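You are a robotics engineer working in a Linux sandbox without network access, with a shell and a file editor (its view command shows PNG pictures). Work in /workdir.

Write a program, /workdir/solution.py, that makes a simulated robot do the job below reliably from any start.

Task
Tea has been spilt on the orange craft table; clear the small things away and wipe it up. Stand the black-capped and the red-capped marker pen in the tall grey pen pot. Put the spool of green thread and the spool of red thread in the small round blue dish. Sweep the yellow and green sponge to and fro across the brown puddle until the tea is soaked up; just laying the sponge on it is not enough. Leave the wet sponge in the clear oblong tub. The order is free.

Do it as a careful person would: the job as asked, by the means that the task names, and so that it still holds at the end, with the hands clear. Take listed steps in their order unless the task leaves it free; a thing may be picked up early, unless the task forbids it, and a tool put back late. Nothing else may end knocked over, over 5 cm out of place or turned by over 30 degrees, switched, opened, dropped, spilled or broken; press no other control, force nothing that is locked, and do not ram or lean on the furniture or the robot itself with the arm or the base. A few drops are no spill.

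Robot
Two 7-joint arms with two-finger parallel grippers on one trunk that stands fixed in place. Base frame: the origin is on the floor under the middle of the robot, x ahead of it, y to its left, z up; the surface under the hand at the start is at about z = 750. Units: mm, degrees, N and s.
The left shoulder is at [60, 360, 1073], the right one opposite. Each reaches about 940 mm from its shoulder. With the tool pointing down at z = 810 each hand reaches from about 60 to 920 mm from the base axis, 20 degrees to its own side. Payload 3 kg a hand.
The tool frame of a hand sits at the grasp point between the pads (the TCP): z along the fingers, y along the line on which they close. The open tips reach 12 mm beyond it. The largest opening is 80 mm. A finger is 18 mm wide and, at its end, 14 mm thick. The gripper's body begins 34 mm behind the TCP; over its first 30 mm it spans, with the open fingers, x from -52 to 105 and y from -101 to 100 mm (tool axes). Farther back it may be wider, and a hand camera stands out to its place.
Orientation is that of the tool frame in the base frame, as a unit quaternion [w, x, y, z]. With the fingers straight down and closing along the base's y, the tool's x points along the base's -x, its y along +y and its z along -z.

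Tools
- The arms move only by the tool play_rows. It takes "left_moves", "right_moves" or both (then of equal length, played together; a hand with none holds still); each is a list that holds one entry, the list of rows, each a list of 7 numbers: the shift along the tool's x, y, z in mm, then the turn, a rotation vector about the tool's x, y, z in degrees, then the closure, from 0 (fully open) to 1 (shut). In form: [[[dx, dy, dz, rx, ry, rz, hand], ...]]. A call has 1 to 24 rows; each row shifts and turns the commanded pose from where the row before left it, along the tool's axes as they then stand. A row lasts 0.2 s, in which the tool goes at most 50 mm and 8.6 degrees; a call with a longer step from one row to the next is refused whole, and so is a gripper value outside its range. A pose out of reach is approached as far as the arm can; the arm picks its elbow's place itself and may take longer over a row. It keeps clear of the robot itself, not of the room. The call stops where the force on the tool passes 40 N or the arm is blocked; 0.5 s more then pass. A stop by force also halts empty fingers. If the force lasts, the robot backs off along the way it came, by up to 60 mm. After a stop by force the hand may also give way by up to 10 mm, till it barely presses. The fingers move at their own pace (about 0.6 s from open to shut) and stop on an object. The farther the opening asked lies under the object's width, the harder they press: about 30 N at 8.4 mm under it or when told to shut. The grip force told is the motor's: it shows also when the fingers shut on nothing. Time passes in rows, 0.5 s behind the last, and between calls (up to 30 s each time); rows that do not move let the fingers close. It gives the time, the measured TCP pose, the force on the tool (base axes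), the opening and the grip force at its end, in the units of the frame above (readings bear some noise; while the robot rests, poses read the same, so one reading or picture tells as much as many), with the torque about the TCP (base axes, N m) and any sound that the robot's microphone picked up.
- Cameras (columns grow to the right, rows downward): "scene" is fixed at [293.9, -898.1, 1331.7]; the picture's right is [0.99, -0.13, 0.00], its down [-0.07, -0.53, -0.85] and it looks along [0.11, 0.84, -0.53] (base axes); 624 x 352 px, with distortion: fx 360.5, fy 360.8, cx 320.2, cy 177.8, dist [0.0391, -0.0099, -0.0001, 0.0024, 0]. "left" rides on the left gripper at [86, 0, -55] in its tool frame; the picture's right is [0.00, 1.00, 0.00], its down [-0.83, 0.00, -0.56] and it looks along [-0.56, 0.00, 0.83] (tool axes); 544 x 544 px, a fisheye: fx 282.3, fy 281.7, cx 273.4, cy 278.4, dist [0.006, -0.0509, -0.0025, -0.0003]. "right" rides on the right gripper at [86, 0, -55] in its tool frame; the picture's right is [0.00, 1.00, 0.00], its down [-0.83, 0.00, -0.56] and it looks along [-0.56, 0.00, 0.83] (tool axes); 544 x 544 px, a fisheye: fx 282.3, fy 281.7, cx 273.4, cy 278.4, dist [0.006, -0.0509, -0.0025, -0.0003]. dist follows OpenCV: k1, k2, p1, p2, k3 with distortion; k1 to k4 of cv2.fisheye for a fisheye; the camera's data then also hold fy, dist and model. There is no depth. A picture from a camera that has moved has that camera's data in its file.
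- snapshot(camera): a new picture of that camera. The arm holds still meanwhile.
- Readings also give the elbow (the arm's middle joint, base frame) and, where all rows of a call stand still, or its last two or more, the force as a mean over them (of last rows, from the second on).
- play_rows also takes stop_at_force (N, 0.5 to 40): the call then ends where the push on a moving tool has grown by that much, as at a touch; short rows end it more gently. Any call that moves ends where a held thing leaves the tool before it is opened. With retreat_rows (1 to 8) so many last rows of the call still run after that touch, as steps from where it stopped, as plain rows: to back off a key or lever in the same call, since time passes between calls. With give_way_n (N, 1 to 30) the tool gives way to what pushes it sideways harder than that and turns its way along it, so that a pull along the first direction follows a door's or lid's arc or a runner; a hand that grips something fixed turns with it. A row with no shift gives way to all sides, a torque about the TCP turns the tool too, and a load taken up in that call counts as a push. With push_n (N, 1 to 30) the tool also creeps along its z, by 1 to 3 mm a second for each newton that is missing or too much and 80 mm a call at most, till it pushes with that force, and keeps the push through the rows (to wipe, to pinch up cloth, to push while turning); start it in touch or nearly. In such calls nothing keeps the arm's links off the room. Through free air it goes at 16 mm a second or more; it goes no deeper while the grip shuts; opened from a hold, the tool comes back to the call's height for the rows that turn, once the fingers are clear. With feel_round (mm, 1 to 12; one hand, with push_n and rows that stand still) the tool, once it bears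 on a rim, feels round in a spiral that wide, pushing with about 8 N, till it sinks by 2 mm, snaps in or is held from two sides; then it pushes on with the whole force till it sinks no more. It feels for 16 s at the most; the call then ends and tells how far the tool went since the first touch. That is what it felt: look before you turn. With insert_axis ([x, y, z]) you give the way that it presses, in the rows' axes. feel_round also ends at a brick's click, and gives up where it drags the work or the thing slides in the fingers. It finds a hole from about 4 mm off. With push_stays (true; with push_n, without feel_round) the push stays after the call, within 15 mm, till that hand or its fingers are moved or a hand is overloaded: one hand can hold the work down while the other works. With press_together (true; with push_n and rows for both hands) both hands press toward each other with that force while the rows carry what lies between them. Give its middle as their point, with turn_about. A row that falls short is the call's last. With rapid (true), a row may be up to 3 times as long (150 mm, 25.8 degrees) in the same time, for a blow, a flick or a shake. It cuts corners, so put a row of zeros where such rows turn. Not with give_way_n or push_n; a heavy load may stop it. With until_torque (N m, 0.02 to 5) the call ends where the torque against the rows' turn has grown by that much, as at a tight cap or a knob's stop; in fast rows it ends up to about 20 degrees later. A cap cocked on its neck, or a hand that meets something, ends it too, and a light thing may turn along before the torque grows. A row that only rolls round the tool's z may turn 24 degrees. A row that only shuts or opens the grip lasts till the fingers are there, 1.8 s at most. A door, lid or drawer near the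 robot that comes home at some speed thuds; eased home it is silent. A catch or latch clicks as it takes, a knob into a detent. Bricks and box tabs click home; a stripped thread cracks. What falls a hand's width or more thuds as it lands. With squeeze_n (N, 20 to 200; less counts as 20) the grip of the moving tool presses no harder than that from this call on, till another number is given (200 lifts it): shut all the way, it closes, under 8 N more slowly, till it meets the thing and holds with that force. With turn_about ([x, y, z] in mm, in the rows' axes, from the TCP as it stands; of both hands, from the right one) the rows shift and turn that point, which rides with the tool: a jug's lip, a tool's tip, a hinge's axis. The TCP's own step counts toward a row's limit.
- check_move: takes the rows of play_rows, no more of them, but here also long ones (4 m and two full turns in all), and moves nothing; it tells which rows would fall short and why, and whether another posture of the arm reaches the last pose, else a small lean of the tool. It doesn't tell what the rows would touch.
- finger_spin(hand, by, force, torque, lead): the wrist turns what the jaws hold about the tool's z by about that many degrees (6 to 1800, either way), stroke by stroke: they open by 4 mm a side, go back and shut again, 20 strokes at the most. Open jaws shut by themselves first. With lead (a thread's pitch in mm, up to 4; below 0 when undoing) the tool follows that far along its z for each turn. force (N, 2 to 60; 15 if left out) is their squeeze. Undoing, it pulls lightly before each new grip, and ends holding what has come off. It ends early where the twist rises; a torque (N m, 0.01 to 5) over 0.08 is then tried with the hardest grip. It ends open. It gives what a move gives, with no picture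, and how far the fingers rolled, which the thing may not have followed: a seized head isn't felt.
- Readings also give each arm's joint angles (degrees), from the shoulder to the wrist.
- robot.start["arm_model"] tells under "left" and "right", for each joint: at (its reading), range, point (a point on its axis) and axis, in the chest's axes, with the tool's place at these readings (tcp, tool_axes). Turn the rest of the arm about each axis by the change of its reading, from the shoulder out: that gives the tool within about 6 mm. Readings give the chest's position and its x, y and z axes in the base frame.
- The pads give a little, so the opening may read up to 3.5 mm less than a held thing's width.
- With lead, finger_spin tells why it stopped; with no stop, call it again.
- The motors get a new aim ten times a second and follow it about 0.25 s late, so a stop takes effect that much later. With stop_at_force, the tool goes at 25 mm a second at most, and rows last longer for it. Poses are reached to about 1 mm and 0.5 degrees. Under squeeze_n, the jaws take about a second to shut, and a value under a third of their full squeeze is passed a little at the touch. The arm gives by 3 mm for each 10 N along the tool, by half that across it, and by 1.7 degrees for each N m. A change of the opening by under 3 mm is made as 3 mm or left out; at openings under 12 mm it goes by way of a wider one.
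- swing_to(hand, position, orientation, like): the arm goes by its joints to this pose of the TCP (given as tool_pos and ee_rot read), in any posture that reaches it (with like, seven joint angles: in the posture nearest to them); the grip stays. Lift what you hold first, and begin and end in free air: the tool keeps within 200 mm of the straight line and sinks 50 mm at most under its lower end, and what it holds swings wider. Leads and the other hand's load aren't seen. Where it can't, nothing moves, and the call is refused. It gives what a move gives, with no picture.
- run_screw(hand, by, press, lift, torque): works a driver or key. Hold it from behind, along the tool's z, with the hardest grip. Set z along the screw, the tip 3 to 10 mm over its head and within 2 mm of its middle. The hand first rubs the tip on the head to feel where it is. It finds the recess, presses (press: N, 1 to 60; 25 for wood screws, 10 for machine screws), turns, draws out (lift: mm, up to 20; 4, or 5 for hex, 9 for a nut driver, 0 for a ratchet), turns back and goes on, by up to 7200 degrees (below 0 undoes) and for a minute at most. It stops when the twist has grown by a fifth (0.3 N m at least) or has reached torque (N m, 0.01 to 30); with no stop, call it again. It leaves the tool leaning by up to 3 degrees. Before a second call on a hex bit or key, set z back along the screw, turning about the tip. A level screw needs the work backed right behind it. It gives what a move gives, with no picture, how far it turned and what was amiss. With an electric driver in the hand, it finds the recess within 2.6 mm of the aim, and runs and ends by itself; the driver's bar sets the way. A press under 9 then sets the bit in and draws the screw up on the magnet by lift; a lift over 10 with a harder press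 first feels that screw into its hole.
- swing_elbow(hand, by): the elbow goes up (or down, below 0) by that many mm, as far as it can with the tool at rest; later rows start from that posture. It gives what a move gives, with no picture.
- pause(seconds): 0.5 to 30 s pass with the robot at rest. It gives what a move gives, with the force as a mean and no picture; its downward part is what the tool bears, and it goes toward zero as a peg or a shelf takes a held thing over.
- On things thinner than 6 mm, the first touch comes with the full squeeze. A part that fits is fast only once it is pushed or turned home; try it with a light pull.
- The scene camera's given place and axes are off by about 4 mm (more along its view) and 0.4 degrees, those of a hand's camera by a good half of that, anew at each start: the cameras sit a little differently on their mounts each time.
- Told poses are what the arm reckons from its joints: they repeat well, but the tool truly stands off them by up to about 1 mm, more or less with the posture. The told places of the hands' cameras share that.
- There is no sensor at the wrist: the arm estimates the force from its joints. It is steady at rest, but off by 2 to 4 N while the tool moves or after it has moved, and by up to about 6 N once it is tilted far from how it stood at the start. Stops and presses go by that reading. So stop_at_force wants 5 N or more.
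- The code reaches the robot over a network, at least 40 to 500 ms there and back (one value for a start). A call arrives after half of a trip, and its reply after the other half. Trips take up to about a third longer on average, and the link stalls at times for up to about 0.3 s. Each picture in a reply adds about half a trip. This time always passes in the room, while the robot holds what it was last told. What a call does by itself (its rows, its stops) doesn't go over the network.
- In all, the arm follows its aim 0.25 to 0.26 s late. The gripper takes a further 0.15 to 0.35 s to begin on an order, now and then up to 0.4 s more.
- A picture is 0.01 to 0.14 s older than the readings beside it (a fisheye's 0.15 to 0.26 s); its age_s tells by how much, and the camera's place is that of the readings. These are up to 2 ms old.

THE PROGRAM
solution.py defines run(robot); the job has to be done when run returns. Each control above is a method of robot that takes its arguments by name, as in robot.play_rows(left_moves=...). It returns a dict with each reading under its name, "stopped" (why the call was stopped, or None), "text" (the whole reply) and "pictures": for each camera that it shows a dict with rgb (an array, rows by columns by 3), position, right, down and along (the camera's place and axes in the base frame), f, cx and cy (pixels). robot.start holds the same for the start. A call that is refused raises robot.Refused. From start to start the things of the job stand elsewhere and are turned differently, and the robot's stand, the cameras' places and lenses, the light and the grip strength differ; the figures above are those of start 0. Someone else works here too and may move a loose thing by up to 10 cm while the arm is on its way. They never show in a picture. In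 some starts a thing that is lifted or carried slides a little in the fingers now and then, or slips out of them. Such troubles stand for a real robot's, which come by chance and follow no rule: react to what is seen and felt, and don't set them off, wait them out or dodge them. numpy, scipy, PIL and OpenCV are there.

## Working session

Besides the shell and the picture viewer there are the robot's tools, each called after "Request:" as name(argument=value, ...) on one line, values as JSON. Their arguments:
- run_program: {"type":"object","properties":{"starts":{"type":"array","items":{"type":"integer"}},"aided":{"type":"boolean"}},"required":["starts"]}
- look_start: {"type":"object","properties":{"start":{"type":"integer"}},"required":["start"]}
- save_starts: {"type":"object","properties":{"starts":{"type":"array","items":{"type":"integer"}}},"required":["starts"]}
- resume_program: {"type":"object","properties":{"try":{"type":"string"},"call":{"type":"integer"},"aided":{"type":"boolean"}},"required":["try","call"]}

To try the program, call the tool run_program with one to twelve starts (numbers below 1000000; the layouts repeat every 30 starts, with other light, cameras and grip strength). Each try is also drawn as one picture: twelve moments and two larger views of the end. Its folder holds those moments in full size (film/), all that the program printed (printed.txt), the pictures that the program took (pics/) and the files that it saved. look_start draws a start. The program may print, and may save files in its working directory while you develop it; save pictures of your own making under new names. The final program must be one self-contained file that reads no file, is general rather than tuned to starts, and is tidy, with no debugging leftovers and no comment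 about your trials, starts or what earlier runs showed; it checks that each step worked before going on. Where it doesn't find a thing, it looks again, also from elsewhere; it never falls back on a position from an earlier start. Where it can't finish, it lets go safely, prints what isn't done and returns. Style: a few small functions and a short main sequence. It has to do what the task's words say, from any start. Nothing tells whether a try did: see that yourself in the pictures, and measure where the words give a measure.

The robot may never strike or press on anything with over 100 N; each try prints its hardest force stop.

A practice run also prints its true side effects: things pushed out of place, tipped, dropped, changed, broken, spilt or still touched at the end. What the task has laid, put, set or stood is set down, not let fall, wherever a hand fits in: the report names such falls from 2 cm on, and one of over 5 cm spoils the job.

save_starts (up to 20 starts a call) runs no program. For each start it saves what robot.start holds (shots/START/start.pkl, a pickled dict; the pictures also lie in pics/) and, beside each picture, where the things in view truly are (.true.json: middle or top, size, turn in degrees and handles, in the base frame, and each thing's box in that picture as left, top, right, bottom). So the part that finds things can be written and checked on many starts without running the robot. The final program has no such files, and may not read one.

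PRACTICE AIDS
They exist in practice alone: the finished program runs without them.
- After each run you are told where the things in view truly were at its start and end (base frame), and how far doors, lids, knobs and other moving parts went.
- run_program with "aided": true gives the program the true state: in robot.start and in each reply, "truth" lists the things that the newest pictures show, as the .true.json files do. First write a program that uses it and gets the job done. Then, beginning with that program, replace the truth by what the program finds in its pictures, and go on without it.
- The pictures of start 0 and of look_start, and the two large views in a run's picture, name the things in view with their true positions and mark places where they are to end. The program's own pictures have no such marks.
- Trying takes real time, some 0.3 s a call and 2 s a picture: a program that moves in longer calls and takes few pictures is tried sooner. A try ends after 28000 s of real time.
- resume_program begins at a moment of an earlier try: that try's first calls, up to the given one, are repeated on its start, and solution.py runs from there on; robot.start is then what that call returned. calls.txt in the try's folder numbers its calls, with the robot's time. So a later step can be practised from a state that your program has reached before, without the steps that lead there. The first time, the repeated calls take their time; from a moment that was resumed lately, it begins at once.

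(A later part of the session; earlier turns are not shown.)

```bash
cd /workdir && cp solution.py dev/solution_025.py && sed -n 421,840p solution.py
```

```text
def poses_at_home(views, name, home):
    """How the thing may be resting in its container."""
    if "pen" in name:
        return [leaning_pose(views, name, home)]
    propped = [propped_pose(views, home, end) for end in (0, 180) if name == "sponge"]
    return propped + resting_poses(views, name, home[:2, 3] - 27, home[:2, 3] + 27, FLOOR[HOME[name]])


def held_pose(view, name, grip):
    """Where the held thing shows in the tool's frame; between the pads it can slide and swivel."""
    axis = unit(grip[:3, 2] * (1, 0, 1))

    def slid(along, across, swivel, aside=0.0):
        return shift(*along * axis + across * np.cross((0, 1, 0), axis) + (0, aside, 0)) @ turn(y=swivel) @ grip

    def misfit(numbers):
        contrast, length = view.match(name, view.tool @ slid(*numbers)).T
        return np.linalg.norm(np.multiply(numbers, (0.003, 0.008, 0.003, 0.01))) - np.mean(contrast / (length + 25))

    guess = min(product(range(-12, 13, 3), [0], range(-24, 25, 3), (-0.8, 0, 0.8)), key=misfit)
    numbers = best_fit(misfit, guess, [1.5, 1.5, 2, 0.5])
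    return slid(*numbers[:3]) if is_shown([view], name, view.tool @ slid(*numbers), 0.3) else None


def largest_patch(mask):
    _, labels, stats, _ = cv2.connectedComponentsWithStats(mask.astype(np.uint8))
    return labels == 1 + stats[1:, cv2.CC_STAT_AREA].argmax() if mask.any() else mask


def filled_hull(mask):
    hull = np.zeros(mask.shape, np.uint8)
    if mask.any():
        cv2.fillConvexPoly(hull, cv2.convexHull(cv2.findNonZero(mask.astype(np.uint8))), 1)
    return hull > 0


def columns(tops):
    """The points and the upright lines under them, which a hand coming down has to keep off."""
    points = np.vstack([tops - drop * UP for drop in range(0, 150, 12)])
    points = points[points[:, 2] > TABLE]
    return points[np.unique(np.round(points / (2.5, 2.5, 6)), axis=0, return_index=True)[1]]


def map_table(views):
    """Places well inside the table's edges, and the surface of whatever stands on it in these views."""
    step = 4.0
    grid = level_grid((130, -950), (1150, 950), step)

    def bare_and_seen(level):
        values, weights = plan_views(views, "table", grid, level)
        return np.any((values > 0.5) & (weights > 0.04), axis=0), np.any(weights > 0.04, axis=0)

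    bare, seen = bare_and_seen(TABLE + 3)
    table = filled_hull(largest_patch(bare))
    covered = depth_in(depth_in(table & seen & ~bare, step) <= 6, step) <= 6
    bare, seen = bare_and_seen(TABLE + 40)
    depth = depth_in((depth_in(~covered, step) < 35) & seen & ~bare, step)
    covered |= depth > 0
    broad = depth_in(depth < 75, step) < 115
    rounded = 48 + np.sqrt(50 ** 2 - np.maximum(50 - depth, 0) ** 2)
    height = np.where(depth == 0, 25, np.where(broad, np.minimum(38 + 0.8 * depth, 78), rounded))
    tops = np.dstack([grid, TABLE + height])
    rim = covered & (depth < 9)
    clutter = np.vstack([columns(tops[::2, ::2][rim[::2, ::2]]), tops[::3, ::3][covered[::3, ::3]]])
    return grid[::10, ::10][depth_in(table, step)[::10, ::10] > 65], clutter


def table_shades(views, grid):
    """Where the bare table shows on the grid, and how bright it is there in red, green and blue."""
    shades, weights = plan_views(views, "shade", grid, TABLE)
    shade = np.sum(shades * weights[..., None], axis=0) / (weights.sum(axis=0)[..., None] + 1e-3)
    return plan_map(views, "table", grid, TABLE) > 0.4, shade.astype(np.float32)


def find_puddle(views):
    """Spots that cover the biggest brown stain."""
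    step = 2.0
    grid = level_grid((150, -450), (1000, 550), step)
    bare, shade = table_shades(views, grid)
    brown = bare & (shade[..., 0] < -0.11) & (cv2.GaussianBlur(shade[..., 0] - shade[..., 2], (0, 0), 1.5) > 0.08)
    puddle = filled_hull(largest_patch(depth_in(depth_in(brown, step) <= 2.5, step) <= 2.5))
    return grid[::3, ::3][(depth_in(~puddle, step) < 7)[::3, ::3]]


def find_stains(view, puddle):
    """Spots that cover the tea left where the puddle was; unlike a shadow, it has crisp edges or glints."""
    step = 1.5
    grid = level_grid(puddle.min(axis=0) - 70, puddle.max(axis=0) + 70, step)
    pixels = view.pixels(at_level(grid, TABLE))
    shade, seen = view.read("shade", pixels), view.read("seen", pixels) > 0.5
    bare = (view.read("table", pixels) > 0.4) & (shade[..., 0] > -0.65)
    bright = ~bare & (shade[..., 2] > 0)
    glints = bright & (depth_in(depth_in(bright, step) < 10, step) > 25)

    def slope(blur):
        return np.hypot(*np.gradient(cv2.GaussianBlur(shade[..., :2].mean(axis=2), (0, 0), blur / step), step))

    near = KDTree(puddle).query(grid)[0] < 40
    edges = near & (slope(1.5) - slope(6) > 0.012) & (depth_in(seen & (bare | glints), step) > 7)
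    edges &= cv2.blur(edges.astype(np.float32), (7, 7)) > 0.2
    stains = depth_in(depth_in(~edges, step) < 20, step) > 14
    return grid[::4, ::4][stains[::4, ::4]]


# ---------------------------------------------------------------- planning

# A place for the tool: how little it is liked, its pose, how wide the fingers are open there,
# and how far the hand may reach into the cautious outlines of other things.
Option = namedtuple("Option", "cost pose opening leeway", defaults=[0])
Wrist = namedtuple("Wrist", "centre spare bend twist roll")
Stroke = namedtuple("Stroke", "yaw start end swept off_middle")


def shoulder(hand):
    return np.array([60.0, 360 * SIDE[hand], 1073])


def wrist_at(hand, pose):
    """With the elbow up: the wrist's centre, the reach to spare, and the last three joint angles."""
    axis = pose[:3, 2]
    behind = pose[:3, 3] - 207 * axis - shoulder(hand)
    centre = behind - 88 * unit(behind * (1, 1, 0))
    for _ in range(3):
        span = np.linalg.norm(centre)
        line = centre / span
        slope = np.arccos(np.clip((span ** 2 + 393 ** 2 - 327 ** 2) / (2 * span * 393), -1, 1)) + np.radians(12)
        forearm = line * np.cos(slope) + unit(line * line[2] - UP) * np.sin(slope)
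        back = unit(axis * (forearm @ axis) - forearm)
        centre = behind + 88 * back
    twist = np.degrees(np.arccos(unit(axis - forearm * (forearm @ axis)) @ unit(forearm * forearm[2] - UP)))
    roll = SIDE[hand] * heading([back @ pose[:3, 0], back @ pose[:3, 1]])
    return Wrist(centre + shoulder(hand), 719 - np.linalg.norm(centre), np.degrees(np.arccos(forearm @ axis)),
                 twist, (roll + 225) % 360 - 225)


def strain(hand, pose):
    """A cost that grows as the arm nears its limits; infinite beyond them."""
    wrist = wrist_at(hand, pose)
    margins = np.array([wrist.spare + 2, np.linalg.norm((wrist.centre - shoulder(hand))[:2]) - 210, wrist.bend - 12,
                        165 - wrist.bend, 125 - wrist.twist, wrist.roll + 200, 110 - wrist.roll])
    return np.inf if margins.min() < 0 else 30 * np.sum(ramp(margins, 30, 0) ** 2)


def clearances(boxes, pose, points):
    """For each box that rides on the pose, its distance from the points and its height over the table."""
    near = points[np.linalg.norm(points[:, :2] - pose[:2, 3], axis=1) < 330]
    local = ((np.vstack([near, [0, 0, 0]]) - pose[:3, 3]) @ pose[:3, :3]).T.astype(np.float32)
    result = []
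    for box in boxes:
        core = np.subtract(box.half, box.rounding)
        outside = abs(box.pose[:3, :3].T @ (local - box.pose[:3, 3:])) - core[:, None]
        distance = np.sqrt((np.maximum(outside, 0) ** 2).sum(axis=0)) + np.minimum(outside.max(axis=0), 0)
        place = pose @ box.pose
        result.append(np.array([distance.min(), place[2, 3] - abs(place[2, :3]) @ core - TABLE]) - box.rounding)
    return np.array(result).T


def moving_boxes(hand, pose, opening, load):
    """The hand, the wrist and the held thing as boxes in the tool's frame."""
    wrist = Box(shift(*apply(np.linalg.inv(pose), wrist_at(hand, pose).centre)), (62, 62, 62), 62)
    return hand_boxes(opening) + [wrist] + ([box_of(*load)] if load else [])


def crowding(hand, option, load, obstacles):
    """A cost that grows as the hand nears other things; infinite where it would hit them or the table."""
    boxes = moving_boxes(hand, option.pose, option.opening, load)
    room, height = clearances(boxes, option.pose, obstacles)
    if room.min() < 1 - option.leeway or height[:6].min() < 1 or height[6:12].min() < 6:
        return np.inf
    return np.sum(40 * ramp(room, 18, 0) ** 3 + 200 * ramp(room, 0, -10)) + 10 * np.sum(ramp(height[6:12], 18, 0) ** 2)


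def ranked(hand, options, load, obstacles, sequel):
    """The options that can be had, the best first; sequel tells what an option costs the step after it."""
    waiting = sorted((option._replace(cost=option.cost + strain(hand, option.pose)) for option in options),
                     key=lambda option: option.cost)
    ready = []
    for option in waiting + [Option(np.inf, None, None)]:
        ready.sort(key=lambda other: other.cost)
        while ready and ready[0].cost < option.cost:
            yield ready.pop(0)
        if option.cost == np.inf:
            return
        ready.append(option._replace(cost=option.cost + crowding(hand, option, load, obstacles) + sequel(option)))


def skin(name, pose):
    """Points on a thing's surface and under it."""
    rings = [low + (high - low) * share for _, low, high in MODELS[name].parts for share in np.linspace(0, 1, 9)]
    return columns(apply(pose, np.vstack(rings)))


def lean_and_yaw(pose):
    lean = unit(np.cross(pose[:3, 2], UP)) * np.degrees(np.arccos(np.clip(-pose[2, 2], -1, 1)))
    return np.r_[pose[:3, 3], lean[:2], heading(-(turn(*-lean) @ pose)[:2, 0])]


def sweep(hand, start, goal, roll_now):
    """Poses from start to goal, turning the way round that the wrist allows."""
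    first, last = lean_and_yaw(start), lean_and_yaw(goal)
    expected = (SIDE[hand] * (wrist_at(hand, goal).roll - roll_now)
                + heading(last[:3] - shoulder(hand)) - heading(first[:3] - shoulder(hand)))
    last[5] += 360 * np.round((first[5] + expected - last[5]) / 360)
    count = 2 + int(np.max(abs(last - first) / (45, 45, 45, 10, 10, 20)))
    return [shift(*state[:3]) @ turn(*state[3:5]) @ facing(state[5]) for state in np.linspace(first, last, count)]


def row(before, after, opening):
    step = np.linalg.inv(before) @ after
    return [*step[:3, 3], *Rotation.from_matrix(step[:3, :3]).as_rotvec(degrees=True), 1 - opening / 80]


def split(poses, step):
    """The poses with as many between them as keeps each step short enough for a row."""
    result = poses[:1]
    for before, after in zip(poses, poses[1:]):
        change = np.array(row(before, after, 0))
        count = 1 + int(max(np.linalg.norm(change[:3]) / step, np.linalg.norm(change[3:6]) / 8))
        result += [before @ shift(*part[:3]) @ turn(*part[3:6]) for part in np.linspace(0, change, count + 1)[1:]]
    return result


def pad_at(point, orientation):
    """The pose of that orientation which has the middle of the pads at the point."""
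    return shift(*point) @ orientation @ shift(z=-4)


def rod_grasps(rod_pose, end, along, tilts, openings):
    """Across a lying rod, that far from its middle towards one end, as deep as the table allows."""
    top = end * rod_pose[:3, 2]
    for tilt, roll, opening in product(tilts, (0, -5, 5, -9, 9), openings):
        pose = shift(*rod_pose[:3, 3] + along * top) @ turn(*roll * top) @ facing(heading(top), tilt)
        height = clearances(hand_boxes(opening)[:6], pose, NOTHING)[1].min()
        back = turn(*roll * top)[:3, 2]
        cost = 0.5 * abs(tilt - tilts[0]) + 5 * abs(roll) + 10 * (opening < openings[0])
        yield Option(cost, shift(*back * (2 - height) / back[2]) @ pose, opening)


def pen_grasps(pen):
    """By the cap, with the hand leaning back so that it can stand the pen up; other grasps only serve to move it."""
    yield from rod_grasps(pen, 1, 47, (-40, -50, -28), (46, 32))
    for end, along, tilts in ((1, 35, (0, -15, 15)), (-1, 10, (0, -15, -30, -45, 15))):
        for option in rod_grasps(pen, end, along, tilts, (46, 32)):
            yield option._replace(cost=option.cost + 55)


def spool_grasps(spool):
    """By a flange, as the thread clings to the pads; a lying spool so that it can be stood up."""
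    if abs(spool[2, 2]) < 0.7:
        for end in (1, -1):
            yield from rod_grasps(spool, end, -19.5, (24, 14), (54, 42))
    else:
        for yaw, tilt, opening in product(range(0, 360, 15), (0, -15, -28, -40), (58, 42)):
            pose = pad_at(spool[:3, 3] + 19.5 * UP, facing(yaw, tilt))
            yield Option(0.6 * abs(tilt) + 10 * (opening < 50), pose, opening)


def sponge_grasps(sponge, tilt, along=0, height=4):
    """Across the sponge's width, best with that tilt, that far from its middle and that high over it."""
    for end, lean, roll, (rise, opening) in product((1, -1), (0, -25, -36), (0, -7, 7), ((height, 80), (10, 72))):
        ahead = end * sponge[:3, 0]
        pose = pad_at(sponge[:3, 3] - along * ahead + rise * UP, turn(*roll * ahead) @ facing(heading(ahead), lean))
        yield Option(3 * abs(lean - tilt) + 8 * abs(roll) + 5 * (80 - opening), pose, opening)


def upright_tilt(grip):
    """The tool's tilt at which the held thing's axis is upright, with its longer part down."""
    down = grip[:3, 2] * np.sign(grip[:3, 2] @ (grip[:3, 3] + (-4, 0, 22)))
    return heading([down[2], down[0]])


def can_stand(name, grip):
    """Whether the thing is held so that it can go into its container: a pen by its cap, and the hand not too flat."""
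    if "pen" in name:
        return grip[:3, 2] @ grip[:3, 3] < -25 and upright_tilt(grip) < 68
    return abs(upright_tilt(grip)) < 50


def set_down(load, orientation, place, floor, rim=TABLE + 2):
    """The tool's pose with the held thing at the place: on the floor, or as near it as the rim lets the fingers."""
    pose = shift(*place - (orientation @ load[1])[:2, 3], TABLE) @ orientation
    heights = TABLE + clearances([box_of(*load), *hand_boxes(40)[:6]], pose, NOTHING)[1]
    return shift(z=max(floor - heights[0], rim - heights[1:].min())) @ pose


def pot_places(load, pot):
    """The pen leans a little away from the hand, across the pot's middle or beside the other pen."""
    spots = [(14, 2, 0), *product((5, 11), (-8, 2, 10), (-22, -14, 14, 22)), *product([3], (-22, -14, 14, 22), [0])]
    for yaw, (lean, along, across) in product(range(0, 360, 15), spots):
        place = apply(pot @ turn(z=yaw - heading(pot[:2, 0])), np.array([along, across, 0]))[:2]
        pose = set_down(load, facing(yaw, upright_tilt(load[1]) - lean), place, FLOOR["pot"] - 2, RIM["pot"] + 5)
        yield Option(0.5 * abs(lean - 14) + 0.5 * abs(across), pose, 32)


def dish_places(load, dish):
    """Off the middle, to leave room for both spools, or else onto a lying one; the fingers stay over the rim."""
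    for yaw, offset in product(range(0, 360, 15), (-17.5, 17.5, -20.5, 20.5)):
        place = dish[:2, 3] + offset * turn(z=yaw)[:2, 0]
        pose = set_down(load, facing(yaw, upright_tilt(load[1])), place, FLOOR["dish"], RIM["dish"] + 1.5)
        yield Option(6 * (abs(offset) - 17.5), pose, 40)
        yield Option(300, shift(z=24) @ pose, 40)


def tub_places(load, tub):
    """The fingers do not fit in the tub: the sponge goes in at a slant, far end first, with them over the rim."""
    for end, slant in product((1, -1), (40, 33, 47)):
        ahead = end * tub[:2, 0]
        orientation = facing(heading(ahead), upright_tilt(load[1]) - slant)
        pose = set_down(load, orientation, tub[:2, 3] + 16 * ahead, FLOOR["tub"], RIM["tub"] + 3)
        yield Option(abs(slant - 40), pose, 76)


def table_places(load, spots, tea, obstacles):
    """Dry and roomy spots: a pen lies there, a spool stands and the sponge lies flat."""
    name, grip = load
    tilt = np.clip(upright_tilt(grip) % 180 - 90, -51, 24) if "pen" in name else max(upright_tilt(grip), -66)
    wet, room = (KDTree(np.vstack([points[:, :2], [0, 0]])).query(spots)[0] for points in (tea, obstacles))
    for yaw in range(0, 360, 30):
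        pose = set_down(load, facing(yaw, tilt), np.zeros(2), TABLE - 1)
        for spot, cost in zip(spots, 160 * ramp(wet, 80, 0) + 70 * ramp(room, 140, 0)):
            yield Option(cost, shift(*spot) @ pose, 80 if name == "sponge" else 44)


def strokes_over(hand, load, tea, obstacles):
    """Straight strokes that the sponge can make across the tea: the yaw, the two ends, and which tea each sweeps."""
    for yaw in range(0, 360, 30):
        frame = turn(z=yaw)[:2, :2]
        flat = set_down(load, facing(yaw, upright_tilt(load[1])), np.zeros(2), TABLE - 3)
        across, along = (tea @ frame).T
        for lane in np.arange(across.min() - 25, across.max() + 25, 12):
            in_lane = abs(across - lane) < 36
            if not in_lane.any():
                continue
            stops = np.arange(along[in_lane].min() - 35, along[in_lane].max() + 45, 12)
            poses = [shift(*frame @ (lane, stop)) @ flat for stop in stops]
            free = [strain(hand, pose) < 18
                    and clearances(moving_boxes(hand, pose, 50, load), pose, obstacles)[0].min() > 7 for pose in poses]
            for is_free, run in groupby(range(len(stops)), free.__getitem__):
                first, *_, last = 2 * list(run)
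                if is_free and last - first >= 3:
                    swept = in_lane & (along > stops[first] - 24) & (along < stops[last] + 24)
                    yield Stroke(yaw, poses[first], poses[last], swept, abs(across - lane))


# ---------------------------------------------------------------- the robot

# The opening to ask for, and the widths between which the fingers stop when they have the thing.
GRIPS = {"pen": (0, 10, 25), "spool": (0, 12, 33), "sponge": (47, 40, 60)}
SURVEY = [(560, 170, 1100), (700, 330, 1080), (480, 480, 1100)]
SECOND_SURVEY = [(380, 140, 1030), (660, 90, 1030), (640, 600, 1030), (400, 560, 1030)]
WHOLE_TABLE = (130, -900), (1050, 900)


def kind(name):
    return name.split()[-1]


def hand_for(pose):
    return "left" if pose[1, 3] > 0 else "right"


def is_near(a, b, distance, angle):
    return np.linalg.norm(a[:3, 3] - b[:3, 3]) < distance and angle_between(a, b) < angle


class Rig:
    """The two arms, and what each holds: the thing's name and its pose in the tool's frame."""

    def __init__(self, robot):
        self.robot = robot
        self.state = dict(robot.start)
        self.eyes = {hand: true_eye(robot.start["pictures"][hand]) for hand in SIDE}
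        self.offset = dict.fromkeys(SIDE, np.zeros(3))
        self.opening = dict.fromkeys(SIDE, 80)
        self.load = dict.fromkeys(SIDE)

    def call(self, control, **arguments):
        try:
            return getattr(self.robot, control)(**arguments)
        except self.robot.Refused as refusal:
            raise Setback(f"the robot refused: {refusal}") from refusal

    def pose(self, hand):
        w, x, y, z = self.state[hand + "_ee_rot"]
        pose = shift(*self.state[hand + "_tool_pos"] + self.offset[hand])
        pose[:3, :3] = Rotation.from_quat([x, y, z, w]).as_matrix()
        return pose

    def rows(self, hand, poses):
        return [[float(value) for value in row(before, after, self.opening[hand])]
                for before, after in zip(poses, poses[1:])]

    def can_follow(self, hand, poses):
        rows = self.rows(hand, [self.pose(hand), *poses])
        return "fall short" not in self.call("check_move", **{hand + "_moves": [rows]})["text"]

    def play(self, hand, rows, **options):
        self.state.update(self.call("play_rows", **{hand + "_moves": [rows]}, **options))
        if self.load[hand] and not self.grips(hand, self.load[hand][0]):
            name, self.load[hand] = self.load[hand][0], None
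            raise Setback(f"the {name} slipped out")

    def move(self, hand, poses, step=45, **options):
        """Go through the poses; tells whether the hand got to the last one."""
        path = split([self.pose(hand), *poses], step)
        rows = self.rows(hand, path + path[-1:])
        for first in range(0, len(rows), 24):
            self.play(hand, rows[first:first + 24], **options)
            if self.state["stopped"]:
                break
        return is_near(self.pose(hand), path[-1], 5, 4)

    def lift(self, hand, by):
        self.move(hand, [shift(z=by) @ self.pose(hand)], step=20)

    def raise_elbow(self, hand):
        """The elbow creeps sideways over many moves, while the plans count on it being up."""
        if abs(self.state[hand + "_joint angles"][4]) > wrist_at(hand, self.pose(hand)).twist + 20:
```

```bash
cd /workdir && sed -n 841,1251p solution.py
```

```text
            self.state.update(self.call("swing_elbow", hand=hand, by=200))

    def set_fingers(self, hand, opening):
        self.opening[hand] = opening
        self.play(hand, self.rows(hand, [shift()] * 4))

    def grips(self, hand, name):
        least, most = GRIPS[kind(name)][1:]
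        return least < self.state[hand + "_width"] < most and self.state[hand + "_finger_force"] > 1

    def look(self, hand):
        """A new view; it also shows where a held thing has slid to in the fingers."""
        picture = self.call("snapshot", camera=hand)["pictures"][hand]
        view = View(picture, self.state[hand + "_width"], self.eyes[hand])
        self.offset[hand] = view.tool[:3, 3] - self.state[hand + "_tool_pos"]
        if self.load[hand]:
            name, grip = self.load[hand]
            seen = held_pose(view, name, grip)
            self.load[hand] = name, grip if seen is None else seen
            view.hide(box_of(name, view.tool @ self.load[hand][1]), 3)
        return view


class Workplace:
    """What is known of the table, and how to get about over it."""

    def __init__(self, rig):
        self.rig = rig
        self.things = {}
        self.spots, self.clutter = np.zeros((0, 2)), NOTHING
        self.puddle = np.zeros((0, 2))
        self.misses = []

    def obstacles(self, but=None):
        return np.vstack([self.clutter, *(skin(name, pose) for name, pose in self.things.items() if name != but)])

    def knows(self, name):
        """Whether both the thing and its container have been found."""
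        return name in self.things and HOME.get(name) in self.things

    def is_home(self, name):
        return self.knows(name) and gap(self.things[name], self.things[HOME[name]]) < 42

    def route(self, hand, goal, obstacles):
        """The lowest way to the goal that keeps clear of everything."""
        start, load = self.rig.pose(hand), self.rig.load[hand]
        if is_near(start, goal, 15, 6):
            return [goal]
        for height in np.arange(min(start[2, 3], goal[2, 3], 1080), 1100, 20):
            path = sweep(hand, raised(start, height), raised(goal, height), self.rig.state[hand + "_joint angles"][6])
            if all(clearances(moving_boxes(hand, pose, 80, load), pose, obstacles).min() > 22 for pose in path):
                break
        return path + [goal]

    def travel(self, hand, goal):
        for _ in range(2):
            if not is_near(self.rig.pose(hand), goal, 8, 4):
                self.rig.move(hand, self.route(hand, goal, self.obstacles()))
                self.rig.raise_elbow(hand)

    def go_to_post(self, hand, post):
        x, y, z = post
        self.travel(hand, shift(x, y * SIDE[hand], z) @ facing(0, -10))

    def park(self, hand):
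        self.go_to_post(hand, SURVEY[-1])

    def note(self, name, pose):
        """A container takes along what is in it."""
        for content in HOME:
            if HOME[content] == name and self.is_home(content):
                self.things[content] = shift(*(pose - self.things[name])[:2, 3]) @ self.things[content]
        self.things[name] = pose

    def find(self, views, name, low, high):
        """Note where the thing shows in a region; the less it is expected at a place, the better it has to show."""
        plain = 0.38 if name == "green spool" else 0.5  # tan flanges hardly stand out from the table
        guesses = [(pose, plain, 10) for pose in resting_poses(views, name, low, high)]
        home = self.things.get(HOME.get(name))
        if home is not None and np.all((low < home[:2, 3]) & (home[:2, 3] < high)):
            guesses += [(pose, 0.36, 10) for pose in poses_at_home(views, name, home)]
        if name in self.things:
            guesses.append((settle(views, name, self.things[name]), 0.36))
        shown = [guess[0] for guess in guesses if is_shown(views, name, *guess)]
        if shown:
            self.note(name, max(shown, key=lambda pose: likeness(nearest_views(views, pose), name, pose)))
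        return bool(shown)

    def find_near(self, views, name, pose):
        return self.find(views, name, pose[:2, 3] - 140, pose[:2, 3] + 140)

    def hide_things(self, views):
        for view, (name, pose) in product(views, self.things.items()):
            view.hide(box_of(name, pose), 7)

    def survey(self, posts=SURVEY):
        """With empty hands, find everything anew."""
        views, self.rig.opening = [], dict.fromkeys(SIDE, 80)
        self.park("right")
        for hand in SIDE:
            for post in posts:
                self.go_to_post(hand, post)
                views.append(self.rig.look(hand))
            self.park(hand)
        for name in MODELS:
            if not (self.find(views, name, *WHOLE_TABLE) or self.is_home(name)):
                self.things.pop(name, None)
        self.hide_things(views)
        if len(self.things) == len(MODELS) or not len(self.spots):
            self.spots, self.clutter = map_table(views)
        if not len(self.puddle):
            self.puddle = find_puddle(views[::len(posts)])

    def glance(self, hand, target):
        """Look again at a thing and at its neighbours; tells whether it still shows."""
        views, centre = [self.rig.look(hand)], self.things[target]
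        found = self.find_near(views, target, centre)
        for name, pose in list(self.things.items()):
            in_sight = name != target and gap(pose, centre) < 280 and views[0].sees(pose)
            if in_sight and not is_shown(views, name, pose, 0.2):
                self.find_near(views, name, pose)
        return found

    def best_option(self, hand, options, hover, obstacles, sequel=lambda option: 0):
        """The best option that the arm can get to, and the way to the hovering pose over it."""
        now, load = self.rig.pose(hand), self.rig.load[hand]

        def with_effort(option):
            turning = angle_between(now, hover(option.pose))
            missed = sum(is_near(miss, option.pose, 10, 20) for miss in self.misses)
            return option._replace(cost=option.cost + 0.08 * turning + 8 * (turning > 6) + 30 * missed)

        for option in islice(ranked(hand, map(with_effort, options), load, obstacles, sequel), 25):
            route = self.route(hand, hover(option.pose), self.obstacles())
            if self.rig.can_follow(hand, route + descent(route[-1], option)):
                return option, route
        raise OutOfReach(f"the {hand} hand has no way there")

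    def give_up(self, option, reason):
        """The next go will shun this option."""
        self.misses.append(option.pose)
        raise Setback(reason)

    def approach(self, hand, target, options, hover):
        """Hover over the best of the options for the target, until a look from there bears it out."""
        for looks in range(6):
            obstacles = self.obstacles(but=None if self.rig.load[hand] else target)
            option, route = self.best_option(hand, options(self.things[target]), hover, obstacles)
            if looks and is_near(self.rig.pose(hand), route[-1], 15, 6):
                return option
            if not self.rig.move(hand, route):
                self.give_up(option, f"the way to the {target} was barred")
            if not self.glance(hand, target):
                self.give_up(option, f"the {target} is not where it was")
        raise Setback(f"the {target} does not stay put")

    def inspect(self, hand, name):
        """Look for a thing in and round its container, from here and then from other sides."""
        home, views = self.things[HOME[name]], []
        for yaw in (None, 0, 55, -55):
            if yaw is not None:
                yaw += heading(home[:3, 3] - shoulder(hand))
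                self.travel(hand, shift(*home[:2, 3], home[2, 3] + 160) @ turn(z=yaw) @ shift(x=-35) @ facing(0, -10))
            views.append(self.rig.look(hand))
            self.find_near(views, HOME[name], home)
            if self.find_near(views, name, home):
                return

    def tea_left(self, hand):
        """Look at the spill from close by."""
        x, y = self.puddle.mean(axis=0)
        self.travel(hand, shift(min(x + 40, 700), y, 1000) @ facing(0))
        view = self.rig.look(hand)
        self.hide_things([view])
        return find_stains(view, self.puddle)


def descent(hover, option):
    """From hovering, straight down to the option."""
    return [raised(option.pose, hover[2, 3]), option.pose]


# ---------------------------------------------------------------- the job

def hovering(rise, low=-90, high=90):
    """How to hover over a pose: that much higher, with the tilt brought into a range from which the camera sees it."""
    def hover(pose):
        tilt = np.degrees(np.arcsin(-pose[2, 0]))
        return shift(z=rise) @ pose @ turn(y=tilt - np.clip(tilt, low, high))

    return hover


GRASPS = {"pen": pen_grasps, "spool": spool_grasps, "sponge": lambda sponge: sponge_grasps(sponge, 0, 32, 9)}
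PLACES = {"pot": (pot_places, hovering(150, high=25)), "dish": (dish_places, hovering(75)),
          "tub": (tub_places, hovering(110, low=-5))}


def pick(place, hand, name, grasps):
    """Come down round a thing, see that it is still there, grip it and lift it."""
    rig = place.rig
    place.park(OTHER[hand])
    rig.opening[hand] = 80
    option = place.approach(hand, name, grasps, hovering(100))
    aim, rig.opening[hand] = place.things[name], option.opening
    if not rig.move(hand, descent(rig.pose(hand), option), stop_at_force=10):
        place.give_up(option, f"the fingers met something at the {name}")
    place.glance(hand, name)
    if gap(aim, place.things[name]) > 9:
        place.give_up(option, f"the {name} is not between the fingers")
    rig.set_fingers(hand, GRIPS[kind(name)][0])
    if not rig.grips(hand, name):
        rig.set_fingers(hand, option.opening)
        place.give_up(option, f"the fingers missed the {name}")
    del place.things[name]
    rig.load[hand] = name, np.linalg.inv(option.pose) @ aim
    rig.lift(hand, 30)


def fetch(place, hand, name, grasps):
    """Pick a thing up with this hand or else the other, if need be brushing past its neighbours; gives that hand."""
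    for leeway, taker in product((0, 8), (hand, OTHER[hand])):
        with suppress(OutOfReach):
            pick(place, taker, name, lambda pose: [option._replace(leeway=leeway) for option in grasps(pose)])
            return taker
    raise Setback(f"neither hand can get at the {name}")


def let_down(place, hand, option, container=None):
    """Lower the held thing until it rests, let go and rise again."""
    rig, hover = place.rig, place.rig.pose(hand)
    name, over = rig.load[hand][0], raised(option.pose, hover[2, 3])
    if not is_near(hover, over, 15, 5):
        rig.move(hand, [over])
    if rig.move(hand, [over, shift(z=7) @ option.pose], stop_at_force=10):
        rig.move(hand, [option.pose], step=1.5, stop_at_force=6)
    if rig.pose(hand)[2, 3] > option.pose[2, 3] + 12:
        place.give_up(option, f"something is in the way of the {name}")
    if container and likeness([rig.look(hand)], container, place.things[container]) < 0.13:
        place.give_up(option, f"the {container} is no longer under the {name}")
    rig.load[hand] = None
    rig.set_fingers(hand, option.opening)
    rig.move(hand, [over, hover], step=25)


def set_aside(place, hand, takers):
    """Put the held thing on the table, so that these hands can take it well."""
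    rig, obstacles = place.rig, place.obstacles()
    rig.look(hand)
    (name, grip), here = rig.load[hand], rig.pose(hand)

    def next_grasp(option):
        grasp = next(GRASPS[kind(name)](option.pose @ grip))
        costs = [strain(taker, grasp.pose) + crowding(taker, grasp, None, obstacles) for taker in takers]
        return sum(min(3 * cost, 200) for cost in costs)

    spots = place.spots[np.linalg.norm(place.spots - shoulder(hand)[:2], axis=1) < 800]
    options = [option._replace(cost=option.cost + 0.1 * gap(here, option.pose))
               for option in table_places(rig.load[hand], spots, place.puddle, obstacles)]
    option, route = place.best_option(hand, options, hovering(45), obstacles, next_grasp)
    if not rig.move(hand, route):
        place.give_up(option, f"the way for the {name} was barred")
    let_down(place, hand, option)
    place.things[name] = option.pose @ grip


def empty_hands(place):
    for hand, load in place.rig.load.items():
        if load:
            set_aside(place, hand, [hand_for(place.things[HOME[load[0]]])])


def search(place, name):
    """Look for a thing from more and more places until it and its container are known."""
    for posts in (SURVEY, SECOND_SURVEY):
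        if not place.knows(name):
            place.survey(posts)
        if name not in place.things and HOME[name] in place.things:
            place.inspect(hand_for(place.things[HOME[name]]), name)
    return place.knows(name)


def put_away(place, name):
    """One go at getting a thing into its container, or at least into a hand that can set it down handier."""
    home, rig = HOME[name], place.rig
    hand, (places, hover) = hand_for(place.things[home]), PLACES[home]
    if fetch(place, hand, name, GRASPS[kind(name)]) == hand and can_stand(*rig.load[hand]):
        let_down(place, hand, place.approach(hand, home, lambda pose: places(rig.load[hand], pose), hover), home)
        place.inspect(hand, name)


def recover(place, setback):
    """Rise clear, set down what is held and look at the table again."""
    print("trying again:", setback)
    for hand in SIDE:
        if place.rig.pose(hand)[2, 3] < TABLE + 150:
            place.rig.lift(hand, 70)
    empty_hands(place)
    place.survey()


def persist(place, step, goes):
    """Repeat a step until it tells that it is through, recovering from each setback."""
    setback = None
    for _ in range(goes):
        try:
            if setback:
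                recover(place, setback)
            setback = None
            if step():
                return
        except Setback as trouble:
            setback = trouble


def stow(place, name):
    def step():
        empty_hands(place)
        if not search(place, name) or place.is_home(name):
            return True
        put_away(place, name)

    persist(place, step, 8)


def sweep_tea(place, hand, tea):
    """Sweep the held sponge to and fro, lane by lane, over the tea; tells whether this hand could get at any."""
    rig, obstacles = place.rig, place.obstacles()
    strokes = list(strokes_over(hand, rig.load[hand], tea, obstacles))
    wet, yaw = np.ones(len(tea), bool), None

    def worth(stroke):
        gain = np.sum((stroke.swept & wet) * (1 - stroke.off_middle / 250))
        return gain * (1 if stroke.yaw == yaw else 0.7) * (1 - angle_between(rig.pose(hand), stroke.start) / 1000)

    while strokes:
        stroke = strokes.pop(int(np.argmax([worth(stroke) for stroke in strokes])))
        if worth(stroke) < 0.012 * len(tea):
            break
        start, end = sorted([stroke.start, stroke.end], key=lambda pose: gap(pose, rig.pose(hand)))
        route = place.route(hand, shift(z=12) @ start, obstacles)
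        if not rig.can_follow(hand, route + [start, end]):
            continue
        if not (rig.move(hand, route) and rig.move(hand, [shift(z=6) @ start, start, start, end, start], step=15)):
            raise Setback("the sponge was held up")
        wet, yaw = wet & ~stroke.swept, stroke.yaw
    rig.lift(hand, 30)
    return not wet.all()


def wipe_up(place):
    """Wipe until no tea shows; tells whether that came about."""
    tea, hands = place.puddle, set(SIDE)

    def step():
        nonlocal tea
        empty_hands(place)
        if not (hands and search(place, "sponge")):
            return True
        reach = {hand: np.percentile(np.linalg.norm(tea - shoulder(hand)[:2], axis=1), 95) for hand in hands}
        hand = min(hands, key=lambda hand: max(reach[hand], 780) + SIDE[hand])
        tilt = -25 if reach[hand] > 790 else 0
        hand = fetch(place, hand, "sponge", lambda sponge: sponge_grasps(sponge, tilt))
        if not sweep_tea(place, hand, tea):
            hands.discard(hand)
        set_aside(place, hand, SIDE)
        tea = place.tea_left(hand)
        return not len(tea)

    if len(tea):
        persist(place, step, 8)
    return len(place.puddle) and not len(tea)


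def take_stock(place, posts=SURVEY):
    """Set down whatever is held, look the table over and leave both hands parked."""
    def step():
        empty_hands(place)
        place.survey(posts)
        return True

    persist(place, step, 3)


def check_over(place):
    """Look at the whole table once more, and put back whatever is not in its container."""
    take_stock(place)
    astray = [name for name in HOME if not place.is_home(name)]
    for name in astray:
        stow(place, name)
    if astray:
        take_stock(place)


def report(place, dry):
    undone = [f"the {name} is not seen in the {HOME[name]}" for name in HOME if not place.is_home(name)]
    undone += [] if dry else ["the tea is not seen to be wiped up"]
    print("not done: " + "; ".join(undone) if undone else "done")


def run(robot):
    place = Workplace(Rig(robot))
    take_stock(place)
    if not len(place.puddle):
        take_stock(place, SECOND_SURVEY)
    for name in ("black pen", "red pen", "green spool", "red spool"):
        stow(place, name)
    dry = wipe_up(place)
    stow(place, "sponge")
    check_over(place)
    report(place, dry)
```

Request:
run_program(starts=[240,241,242,243,244,245,246,247,248,249])

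```text
start 240: the program ran to its end; ended at 369 s after 178 calls; force stops 0; side effects: none; picture: runs/026_start240/film.png
truly, at the start (base frame, mm): marker pen middle [565.0, 419.0, 759.0], turned 120.0 degrees; pen pot middle [450.0, 520.0, 799.0], turned -155.0 degrees; marker pen middle [735.0, 345.0, 759.0], turned -113.0 degrees; thread spool middle [648.0, -322.0, 771.0], turned 12.0 degrees; dish for yarn ends middle [541.0, -235.0, 773.0], turned -80.0 degrees; thread spool middle [531.0, -419.0, 771.0], turned -148.0 degrees; sponge middle [478.0, -102.0, 766.0]; plastic tub middle [411.0, -430.0, 780.0], turned 69.0 degrees; yarn skein middle [695.0, -555.0, 798.0], turned 90.0 degrees
truly, at the end (base frame, mm): marker pen middle [441.0, 511.0, 818.0], turned -132.0 degrees; pen pot middle [450.0, 520.0, 799.0], turned -155.0 degrees; marker pen middle [436.0, 542.0, 822.0], turned -91.0 degrees; thread spool middle [525.0, -235.0, 779.0], turned 13.0 degrees; dish for yarn ends middle [541.0, -235.0, 773.0], turned -80.0 degrees; thread spool middle [557.0, -231.0, 779.0], turned -147.0 degrees; sponge middle [407.0, -440.0, 770.0]; plastic tub middle [411.0, -430.0, 780.0], turned 69.0 degrees; yarn skein middle [695.0, -555.0, 798.0], turned 90.0 degrees; red yarn middle [695.0, 511.0, 753.0]; yarn skein middle [664.0, 700.0, 790.0], turned 90.0 degrees
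truly, parts that move: phone holder's jaw slides from 0 (shut) to 20 (open) mm: -0 at the start, -0 to -0 on the way, -0 at the end
done

start 241: the program ran to its end; ended at 392 s after 184 calls; force stops 0; side effects: none; picture: runs/026_start241/film.png
truly, at the start (base frame, mm): marker pen middle [637.0, 184.0, 759.0], turned -152.0 degrees; pen pot middle [523.0, 417.0, 799.0], turned -30.0 degrees; marker pen middle [685.0, 356.0, 759.0], turned -17.0 degrees; thread spool middle [733.0, -175.0, 771.0], turned -100.0 degrees; dish for yarn ends middle [737.0, -349.0, 773.0], turned -17.0 degrees; thread spool middle [626.0, -40.0, 771.0], turned 171.0 degrees; sponge middle [622.0, -325.0, 766.0]; plastic tub middle [586.0, -567.0, 780.0], turned -77.0 degrees
truly, at the end (base frame, mm): marker pen middle [510.0, 412.0, 819.0], turned -149.0 degrees; pen pot middle [523.0, 417.0, 799.0], turned -30.0 degrees; marker pen middle [515.0, 442.0, 821.0], turned -71.0 degrees; thread spool middle [757.0, -349.0, 779.0], turned -99.0 degrees; dish for yarn ends middle [737.0, -349.0, 773.0], turned -17.0 degrees; thread spool middle [720.0, -349.0, 779.0], turned 171.0 degrees; sponge middle [584.0, -556.0, 770.0]; plastic tub middle [586.0, -566.0, 780.0], turned -77.0 degrees
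trying again: the fingers missed the green spool
done

start 242: the program ran to its end; ended at 545 s after 213 calls; force stops 0; side effects: none; picture: runs/026_start242/film.png
truly, at the start (base frame, mm): marker pen middle [617.0, 503.0, 759.0], turned -177.0 degrees; pen pot middle [751.0, 464.0, 799.0], turned -76.0 degrees; marker pen middle [735.0, 246.0, 759.0], turned 25.0 degrees; thread spool middle [606.0, -100.0, 771.0], turned -93.0 degrees; dish for yarn ends middle [575.0, -377.0, 773.0], turned 66.0 degrees; thread spool middle [657.0, -286.0, 771.0], turned 143.0 degrees; sponge middle [578.0, -173.0, 766.0]; plastic tub middle [593.0, -557.0, 780.0], turned -71.0 degrees
truly, at the end (base frame, mm): marker pen middle [745.0, 463.0, 816.0], turned -96.0 degrees; pen pot middle [752.0, 468.0, 799.0], turned -76.0 degrees; marker pen middle [763.0, 461.0, 817.0], turned -98.0 degrees; thread spool middle [587.0, -364.0, 779.0], turned -93.0 degrees; dish for yarn ends middle [575.0, -377.0, 773.0], turned 66.0 degrees; thread spool middle [562.0, -390.0, 779.0], turned 144.0 degrees; sponge middle [588.0, -546.0, 770.0]; plastic tub middle [592.0, -556.0, 780.0], turned -71.0 degrees
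done

start 243: the program ran to its end; ended at 401 s after 186 calls; force stops 0; side effects: none; picture: runs/026_start243/film.png
truly, at the start (base frame, mm): marker pen middle [627.0, 223.0, 759.0], turned 6.0 degrees; pen pot middle [734.0, 631.0, 799.0], turned 36.0 degrees; marker pen middle [753.0, 340.0, 759.0], turned -32.0 degrees; thread spool middle [542.0, -171.0, 771.0], turned -116.0 degrees; dish for yarn ends middle [676.0, -315.0, 773.0], turned -9.0 degrees; thread spool middle [548.0, -323.0, 771.0], turned 2.0 degrees; sponge middle [652.0, -108.0, 766.0]; plastic tub middle [724.0, -526.0, 780.0], turned 130.0 degrees
truly, at the end (base frame, mm): marker pen middle [741.0, 619.0, 818.0], turned -50.0 degrees; pen pot middle [734.0, 631.0, 799.0], turned 36.0 degrees; marker pen middle [751.0, 647.0, 821.0], turned -163.0 degrees; thread spool middle [657.0, -314.0, 779.0], turned -117.0 degrees; dish for yarn ends middle [676.0, -315.0, 773.0], turned -9.0 degrees; thread spool middle [693.0, -315.0, 779.0], turned 6.0 degrees; sponge middle [732.0, -536.0, 770.0]; plastic tub middle [725.0, -527.0, 780.0], turned 130.0 degrees
truly, parts that move: dial turns from 0 (shut) to 355 (open) degrees: 0 at the start, 0 to 0 on the way, 0 at the end
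trying again: the red pen slipped out
done

start 244: the program ran to its end; ended at 458 s after 217 calls; force stops 0; side effects: none; picture: runs/026_start244/film.png
truly, at the start (base frame, mm): marker pen middle [454.0, 315.0, 759.0], turned 61.0 degrees; pen pot middle [421.0, 640.0, 799.0], turned 155.0 degrees; marker pen middle [646.0, 164.0, 759.0], turned 63.0 degrees; thread spool middle [526.0, -250.0, 771.0], turned 167.0 degrees; dish for yarn ends middle [603.0, -336.0, 773.0], turned -109.0 degrees; thread spool middle [586.0, 0.0, 771.0], turned -107.0 degrees; sponge middle [428.0, -211.0, 766.0]; plastic tub middle [479.0, -491.0, 780.0], turned -25.0 degrees; yarn skein middle [745.0, -505.0, 798.0], turned 90.0 degrees
truly, at the end (base frame, mm): marker pen middle [433.0, 636.0, 819.0], turned -24.0 degrees; pen pot middle [421.0, 640.0, 799.0], turned 155.0 degrees; marker pen middle [418.0, 623.0, 817.0], turned -29.0 degrees; thread spool middle [582.0, -338.0, 779.0], turned 166.0 degrees; dish for yarn ends middle [603.0, -336.0, 773.0], turned -109.0 degrees; thread spool middle [620.0, -336.0, 779.0], turned -108.0 degrees; sponge middle [472.0, -487.0, 770.0]; plastic tub middle [479.0, -491.0, 780.0], turned -25.0 degrees; yarn skein middle [745.0, -505.0, 798.0], turned 90.0 degrees; red yarn middle [745.0, 561.0, 753.0]
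trying again: the red pen slipped out
done

start 245: the program ran to its end; ended at 482 s after 185 calls; force stops 0; side effects: none; picture: runs/026_start245/film.png
truly, at the start (base frame, mm): marker pen middle [850.0, 350.0, 759.0], turned -153.0 degrees; pen pot middle [706.0, 513.0, 799.0], turned -105.0 degrees; marker pen middle [757.0, 184.0, 759.0], turned -159.0 degrees; thread spool middle [910.0, -398.0, 771.0], turned -151.0 degrees; dish for yarn ends middle [693.0, -537.0, 773.0], turned 101.0 degrees; thread spool middle [682.0, -210.0, 771.0], turned -30.0 degrees; sponge middle [755.0, -113.0, 766.0]; plastic tub middle [586.0, -361.0, 780.0], turned 132.0 degrees
truly, at the end (base frame, mm): marker pen middle [696.0, 504.0, 819.0], turned -135.0 degrees; pen pot middle [706.0, 513.0, 799.0], turned -105.0 degrees; marker pen middle [686.0, 530.0, 821.0], turned -101.0 degrees; thread spool middle [694.0, -557.0, 779.0], turned 166.0 degrees; dish for yarn ends middle [693.0, -537.0, 773.0], turned 101.0 degrees; thread spool middle [685.0, -518.0, 779.0], turned -92.0 degrees; sponge middle [579.0, -353.0, 770.0]; plastic tub middle [586.0, -361.0, 780.0], turned 132.0 degrees
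truly, parts that move: dial turns from 0 (shut) to 355 (open) degrees: 0 at the start, 0 to 0 on the way, 0 at the end
trying again: the red pen slipped out
done

start 246: the program ran to its end; ended at 477 s after 206 calls; force stops 0; side effects: none; picture: runs/026_start246/film.png
truly, at the start (base frame, mm): marker pen middle [511.0, 437.0, 759.0], turned 126.0 degrees; pen pot middle [486.0, 580.0, 799.0], turned -6.0 degrees; marker pen middle [478.0, 257.0, 759.0], turned 4.0 degrees; thread spool middle [443.0, 48.0, 771.0], turned -38.0 degrees; dish for yarn ends middle [568.0, -441.0, 773.0], turned -168.0 degrees; thread spool middle [703.0, -213.0, 771.0], turned -160.0 degrees; sponge middle [370.0, -56.0, 766.0]; plastic tub middle [408.0, -230.0, 780.0], turned -174.0 degrees; yarn skein middle [695.0, -455.0, 798.0], turned 90.0 degrees; phone middle [886.0, -326.0, 755.0], turned 109.0 degrees
truly, at the end (base frame, mm): marker pen middle [486.0, 570.0, 817.0], turned -106.0 degrees; pen pot middle [485.0, 579.0, 799.0], turned -6.0 degrees; marker pen middle [464.0, 589.0, 821.0], turned -102.0 degrees; thread spool middle [549.0, -440.0, 779.0], turned -41.0 degrees; dish for yarn ends middle [568.0, -441.0, 773.0], turned -168.0 degrees; thread spool middle [577.0, -435.0, 779.0], turned -162.0 degrees; sponge middle [397.0, -231.0, 770.0]; plastic tub middle [407.0, -230.0, 780.0], turned -174.0 degrees; yarn skein middle [695.0, -455.0, 798.0], turned 90.0 degrees; lint roller middle [700.0, -675.0, 776.0], turned 174.0 degrees; red yarn middle [695.0, 611.0, 753.0]
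truly, parts that move: dial turns from 0 (shut) to 355 (open) degrees: 0 at the start, 0 to 0 on the way, 0 at the end
trying again: the black pen slipped out
done

start 247: the program ran to its end; ended at 454 s after 197 calls; force stops 0; side effects: none; picture: runs/026_start247/film.png
truly, at the start (base frame, mm): marker pen middle [373.0, 364.0, 759.0], turned 119.0 degrees; pen pot middle [389.0, 536.0, 799.0], turned -67.0 degrees; marker pen middle [567.0, 194.0, 759.0], turned -44.0 degrees; thread spool middle [602.0, -445.0, 771.0], turned 145.0 degrees; dish for yarn ends middle [456.0, -482.0, 773.0], turned -113.0 degrees; thread spool middle [474.0, -105.0, 771.0], turned -56.0 degrees; sponge middle [301.0, -179.0, 766.0]; plastic tub middle [336.0, -630.0, 780.0], turned 6.0 degrees; punch needle middle [801.0, 183.0, 764.0], turned 171.0 degrees; punch needle middle [799.0, 214.0, 764.0], turned 168.0 degrees; punch needle middle [792.0, 249.0, 764.0], turned 170.0 degrees; white yarn scrap middle [799.0, 250.0, 760.0]; red yarn scrap middle [811.0, 218.0, 758.0]; red yarn middle [595.0, 411.0, 753.0]; embroidery frame middle [795.0, -129.0, 787.0], turned 90.0 degrees
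truly, at the end (base frame, mm): marker pen middle [380.0, 526.0, 819.0], turned -131.0 degrees; pen pot middle [389.0, 536.0, 799.0], turned -67.0 degrees; marker pen middle [373.0, 559.0, 821.0], turned -56.0 degrees; thread spool middle [439.0, -482.0, 779.0], turned 145.0 degrees; dish for yarn ends middle [456.0, -482.0, 773.0], turned -113.0 degrees; thread spool middle [475.0, -482.0, 779.0], turned -57.0 degrees; sponge middle [324.0, -631.0, 770.0]; plastic tub middle [334.0, -629.0, 780.0], turned 6.0 degrees; yarn skein middle [564.0, 600.0, 790.0], turned 90.0 degrees; red yarn middle [595.0, 411.0, 753.0]; yarn skein middle [595.0, -655.0, 798.0], turned 90.0 degrees; yarn skein middle [689.0, 630.0, 790.0], turned 90.0 degrees
done

start 248: the program ran to its end; ended at 432 s after 178 calls; force stops 0; side effects: none; picture: runs/026_start248/film.png
truly, at the start (base frame, mm): marker pen middle [684.0, 220.0, 759.0], turned 47.0 degrees; pen pot middle [654.0, 691.0, 799.0], turned 159.0 degrees; marker pen middle [784.0, 530.0, 759.0], turned 126.0 degrees; thread spool middle [931.0, -325.0, 771.0], turned 63.0 degrees; dish for yarn ends middle [784.0, -283.0, 773.0], turned 89.0 degrees; thread spool middle [604.0, -63.0, 771.0], turned -130.0 degrees; sponge middle [778.0, -104.0, 766.0]; plastic tub middle [674.0, -553.0, 780.0], turned -46.0 degrees
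truly, at the end (base frame, mm): marker pen middle [665.0, 685.0, 819.0], turned -29.0 degrees; pen pot middle [654.0, 691.0, 799.0], turned 159.0 degrees; marker pen middle [660.0, 714.0, 821.0], turned -42.0 degrees; thread spool middle [793.0, -297.0, 779.0], turned 3.0 degrees; dish for yarn ends middle [784.0, -283.0, 773.0], turned 89.0 degrees; thread spool middle [776.0, -268.0, 779.0], turned 169.0 degrees; sponge middle [667.0, -545.0, 770.0]; plastic tub middle [674.0, -553.0, 780.0], turned -46.0 degrees
done

start 249: the program ran to its end; ended at 470 s after 211 calls; force stops 0; side effects: none; picture: runs/026_start249/film.png
truly, at the start (base frame, mm): marker pen middle [623.0, 339.0, 759.0], turned 112.0 degrees; pen pot middle [734.0, 509.0, 799.0], turned 30.0 degrees; marker pen middle [777.0, 307.0, 759.0], turned 57.0 degrees; thread spool middle [693.0, -211.0, 771.0], turned 85.0 degrees; dish for yarn ends middle [669.0, -356.0, 773.0], turned 95.0 degrees; thread spool middle [890.0, -393.0, 771.0], turned 28.0 degrees; sponge middle [562.0, -161.0, 766.0]; plastic tub middle [726.0, -565.0, 780.0], turned 123.0 degrees
truly, at the end (base frame, mm): marker pen middle [726.0, 498.0, 819.0], turned -119.0 degrees; pen pot middle [734.0, 509.0, 799.0], turned 30.0 degrees; marker pen middle [716.0, 511.0, 822.0], turned -64.0 degrees; thread spool middle [652.0, -356.0, 779.0], turned 85.0 degrees; dish for yarn ends middle [669.0, -356.0, 773.0], turned 95.0 degrees; thread spool middle [690.0, -357.0, 779.0], turned 29.0 degrees; sponge middle [733.0, -576.0, 770.0]; plastic tub middle [727.0, -566.0, 780.0], turned 123.0 degrees
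truly, parts that move: dial turns from 0 (shut) to 355 (open) degrees: 0 at the start, 0 to 0 on the way, 0 at the end
trying again: the fingers missed the black pen
done
```

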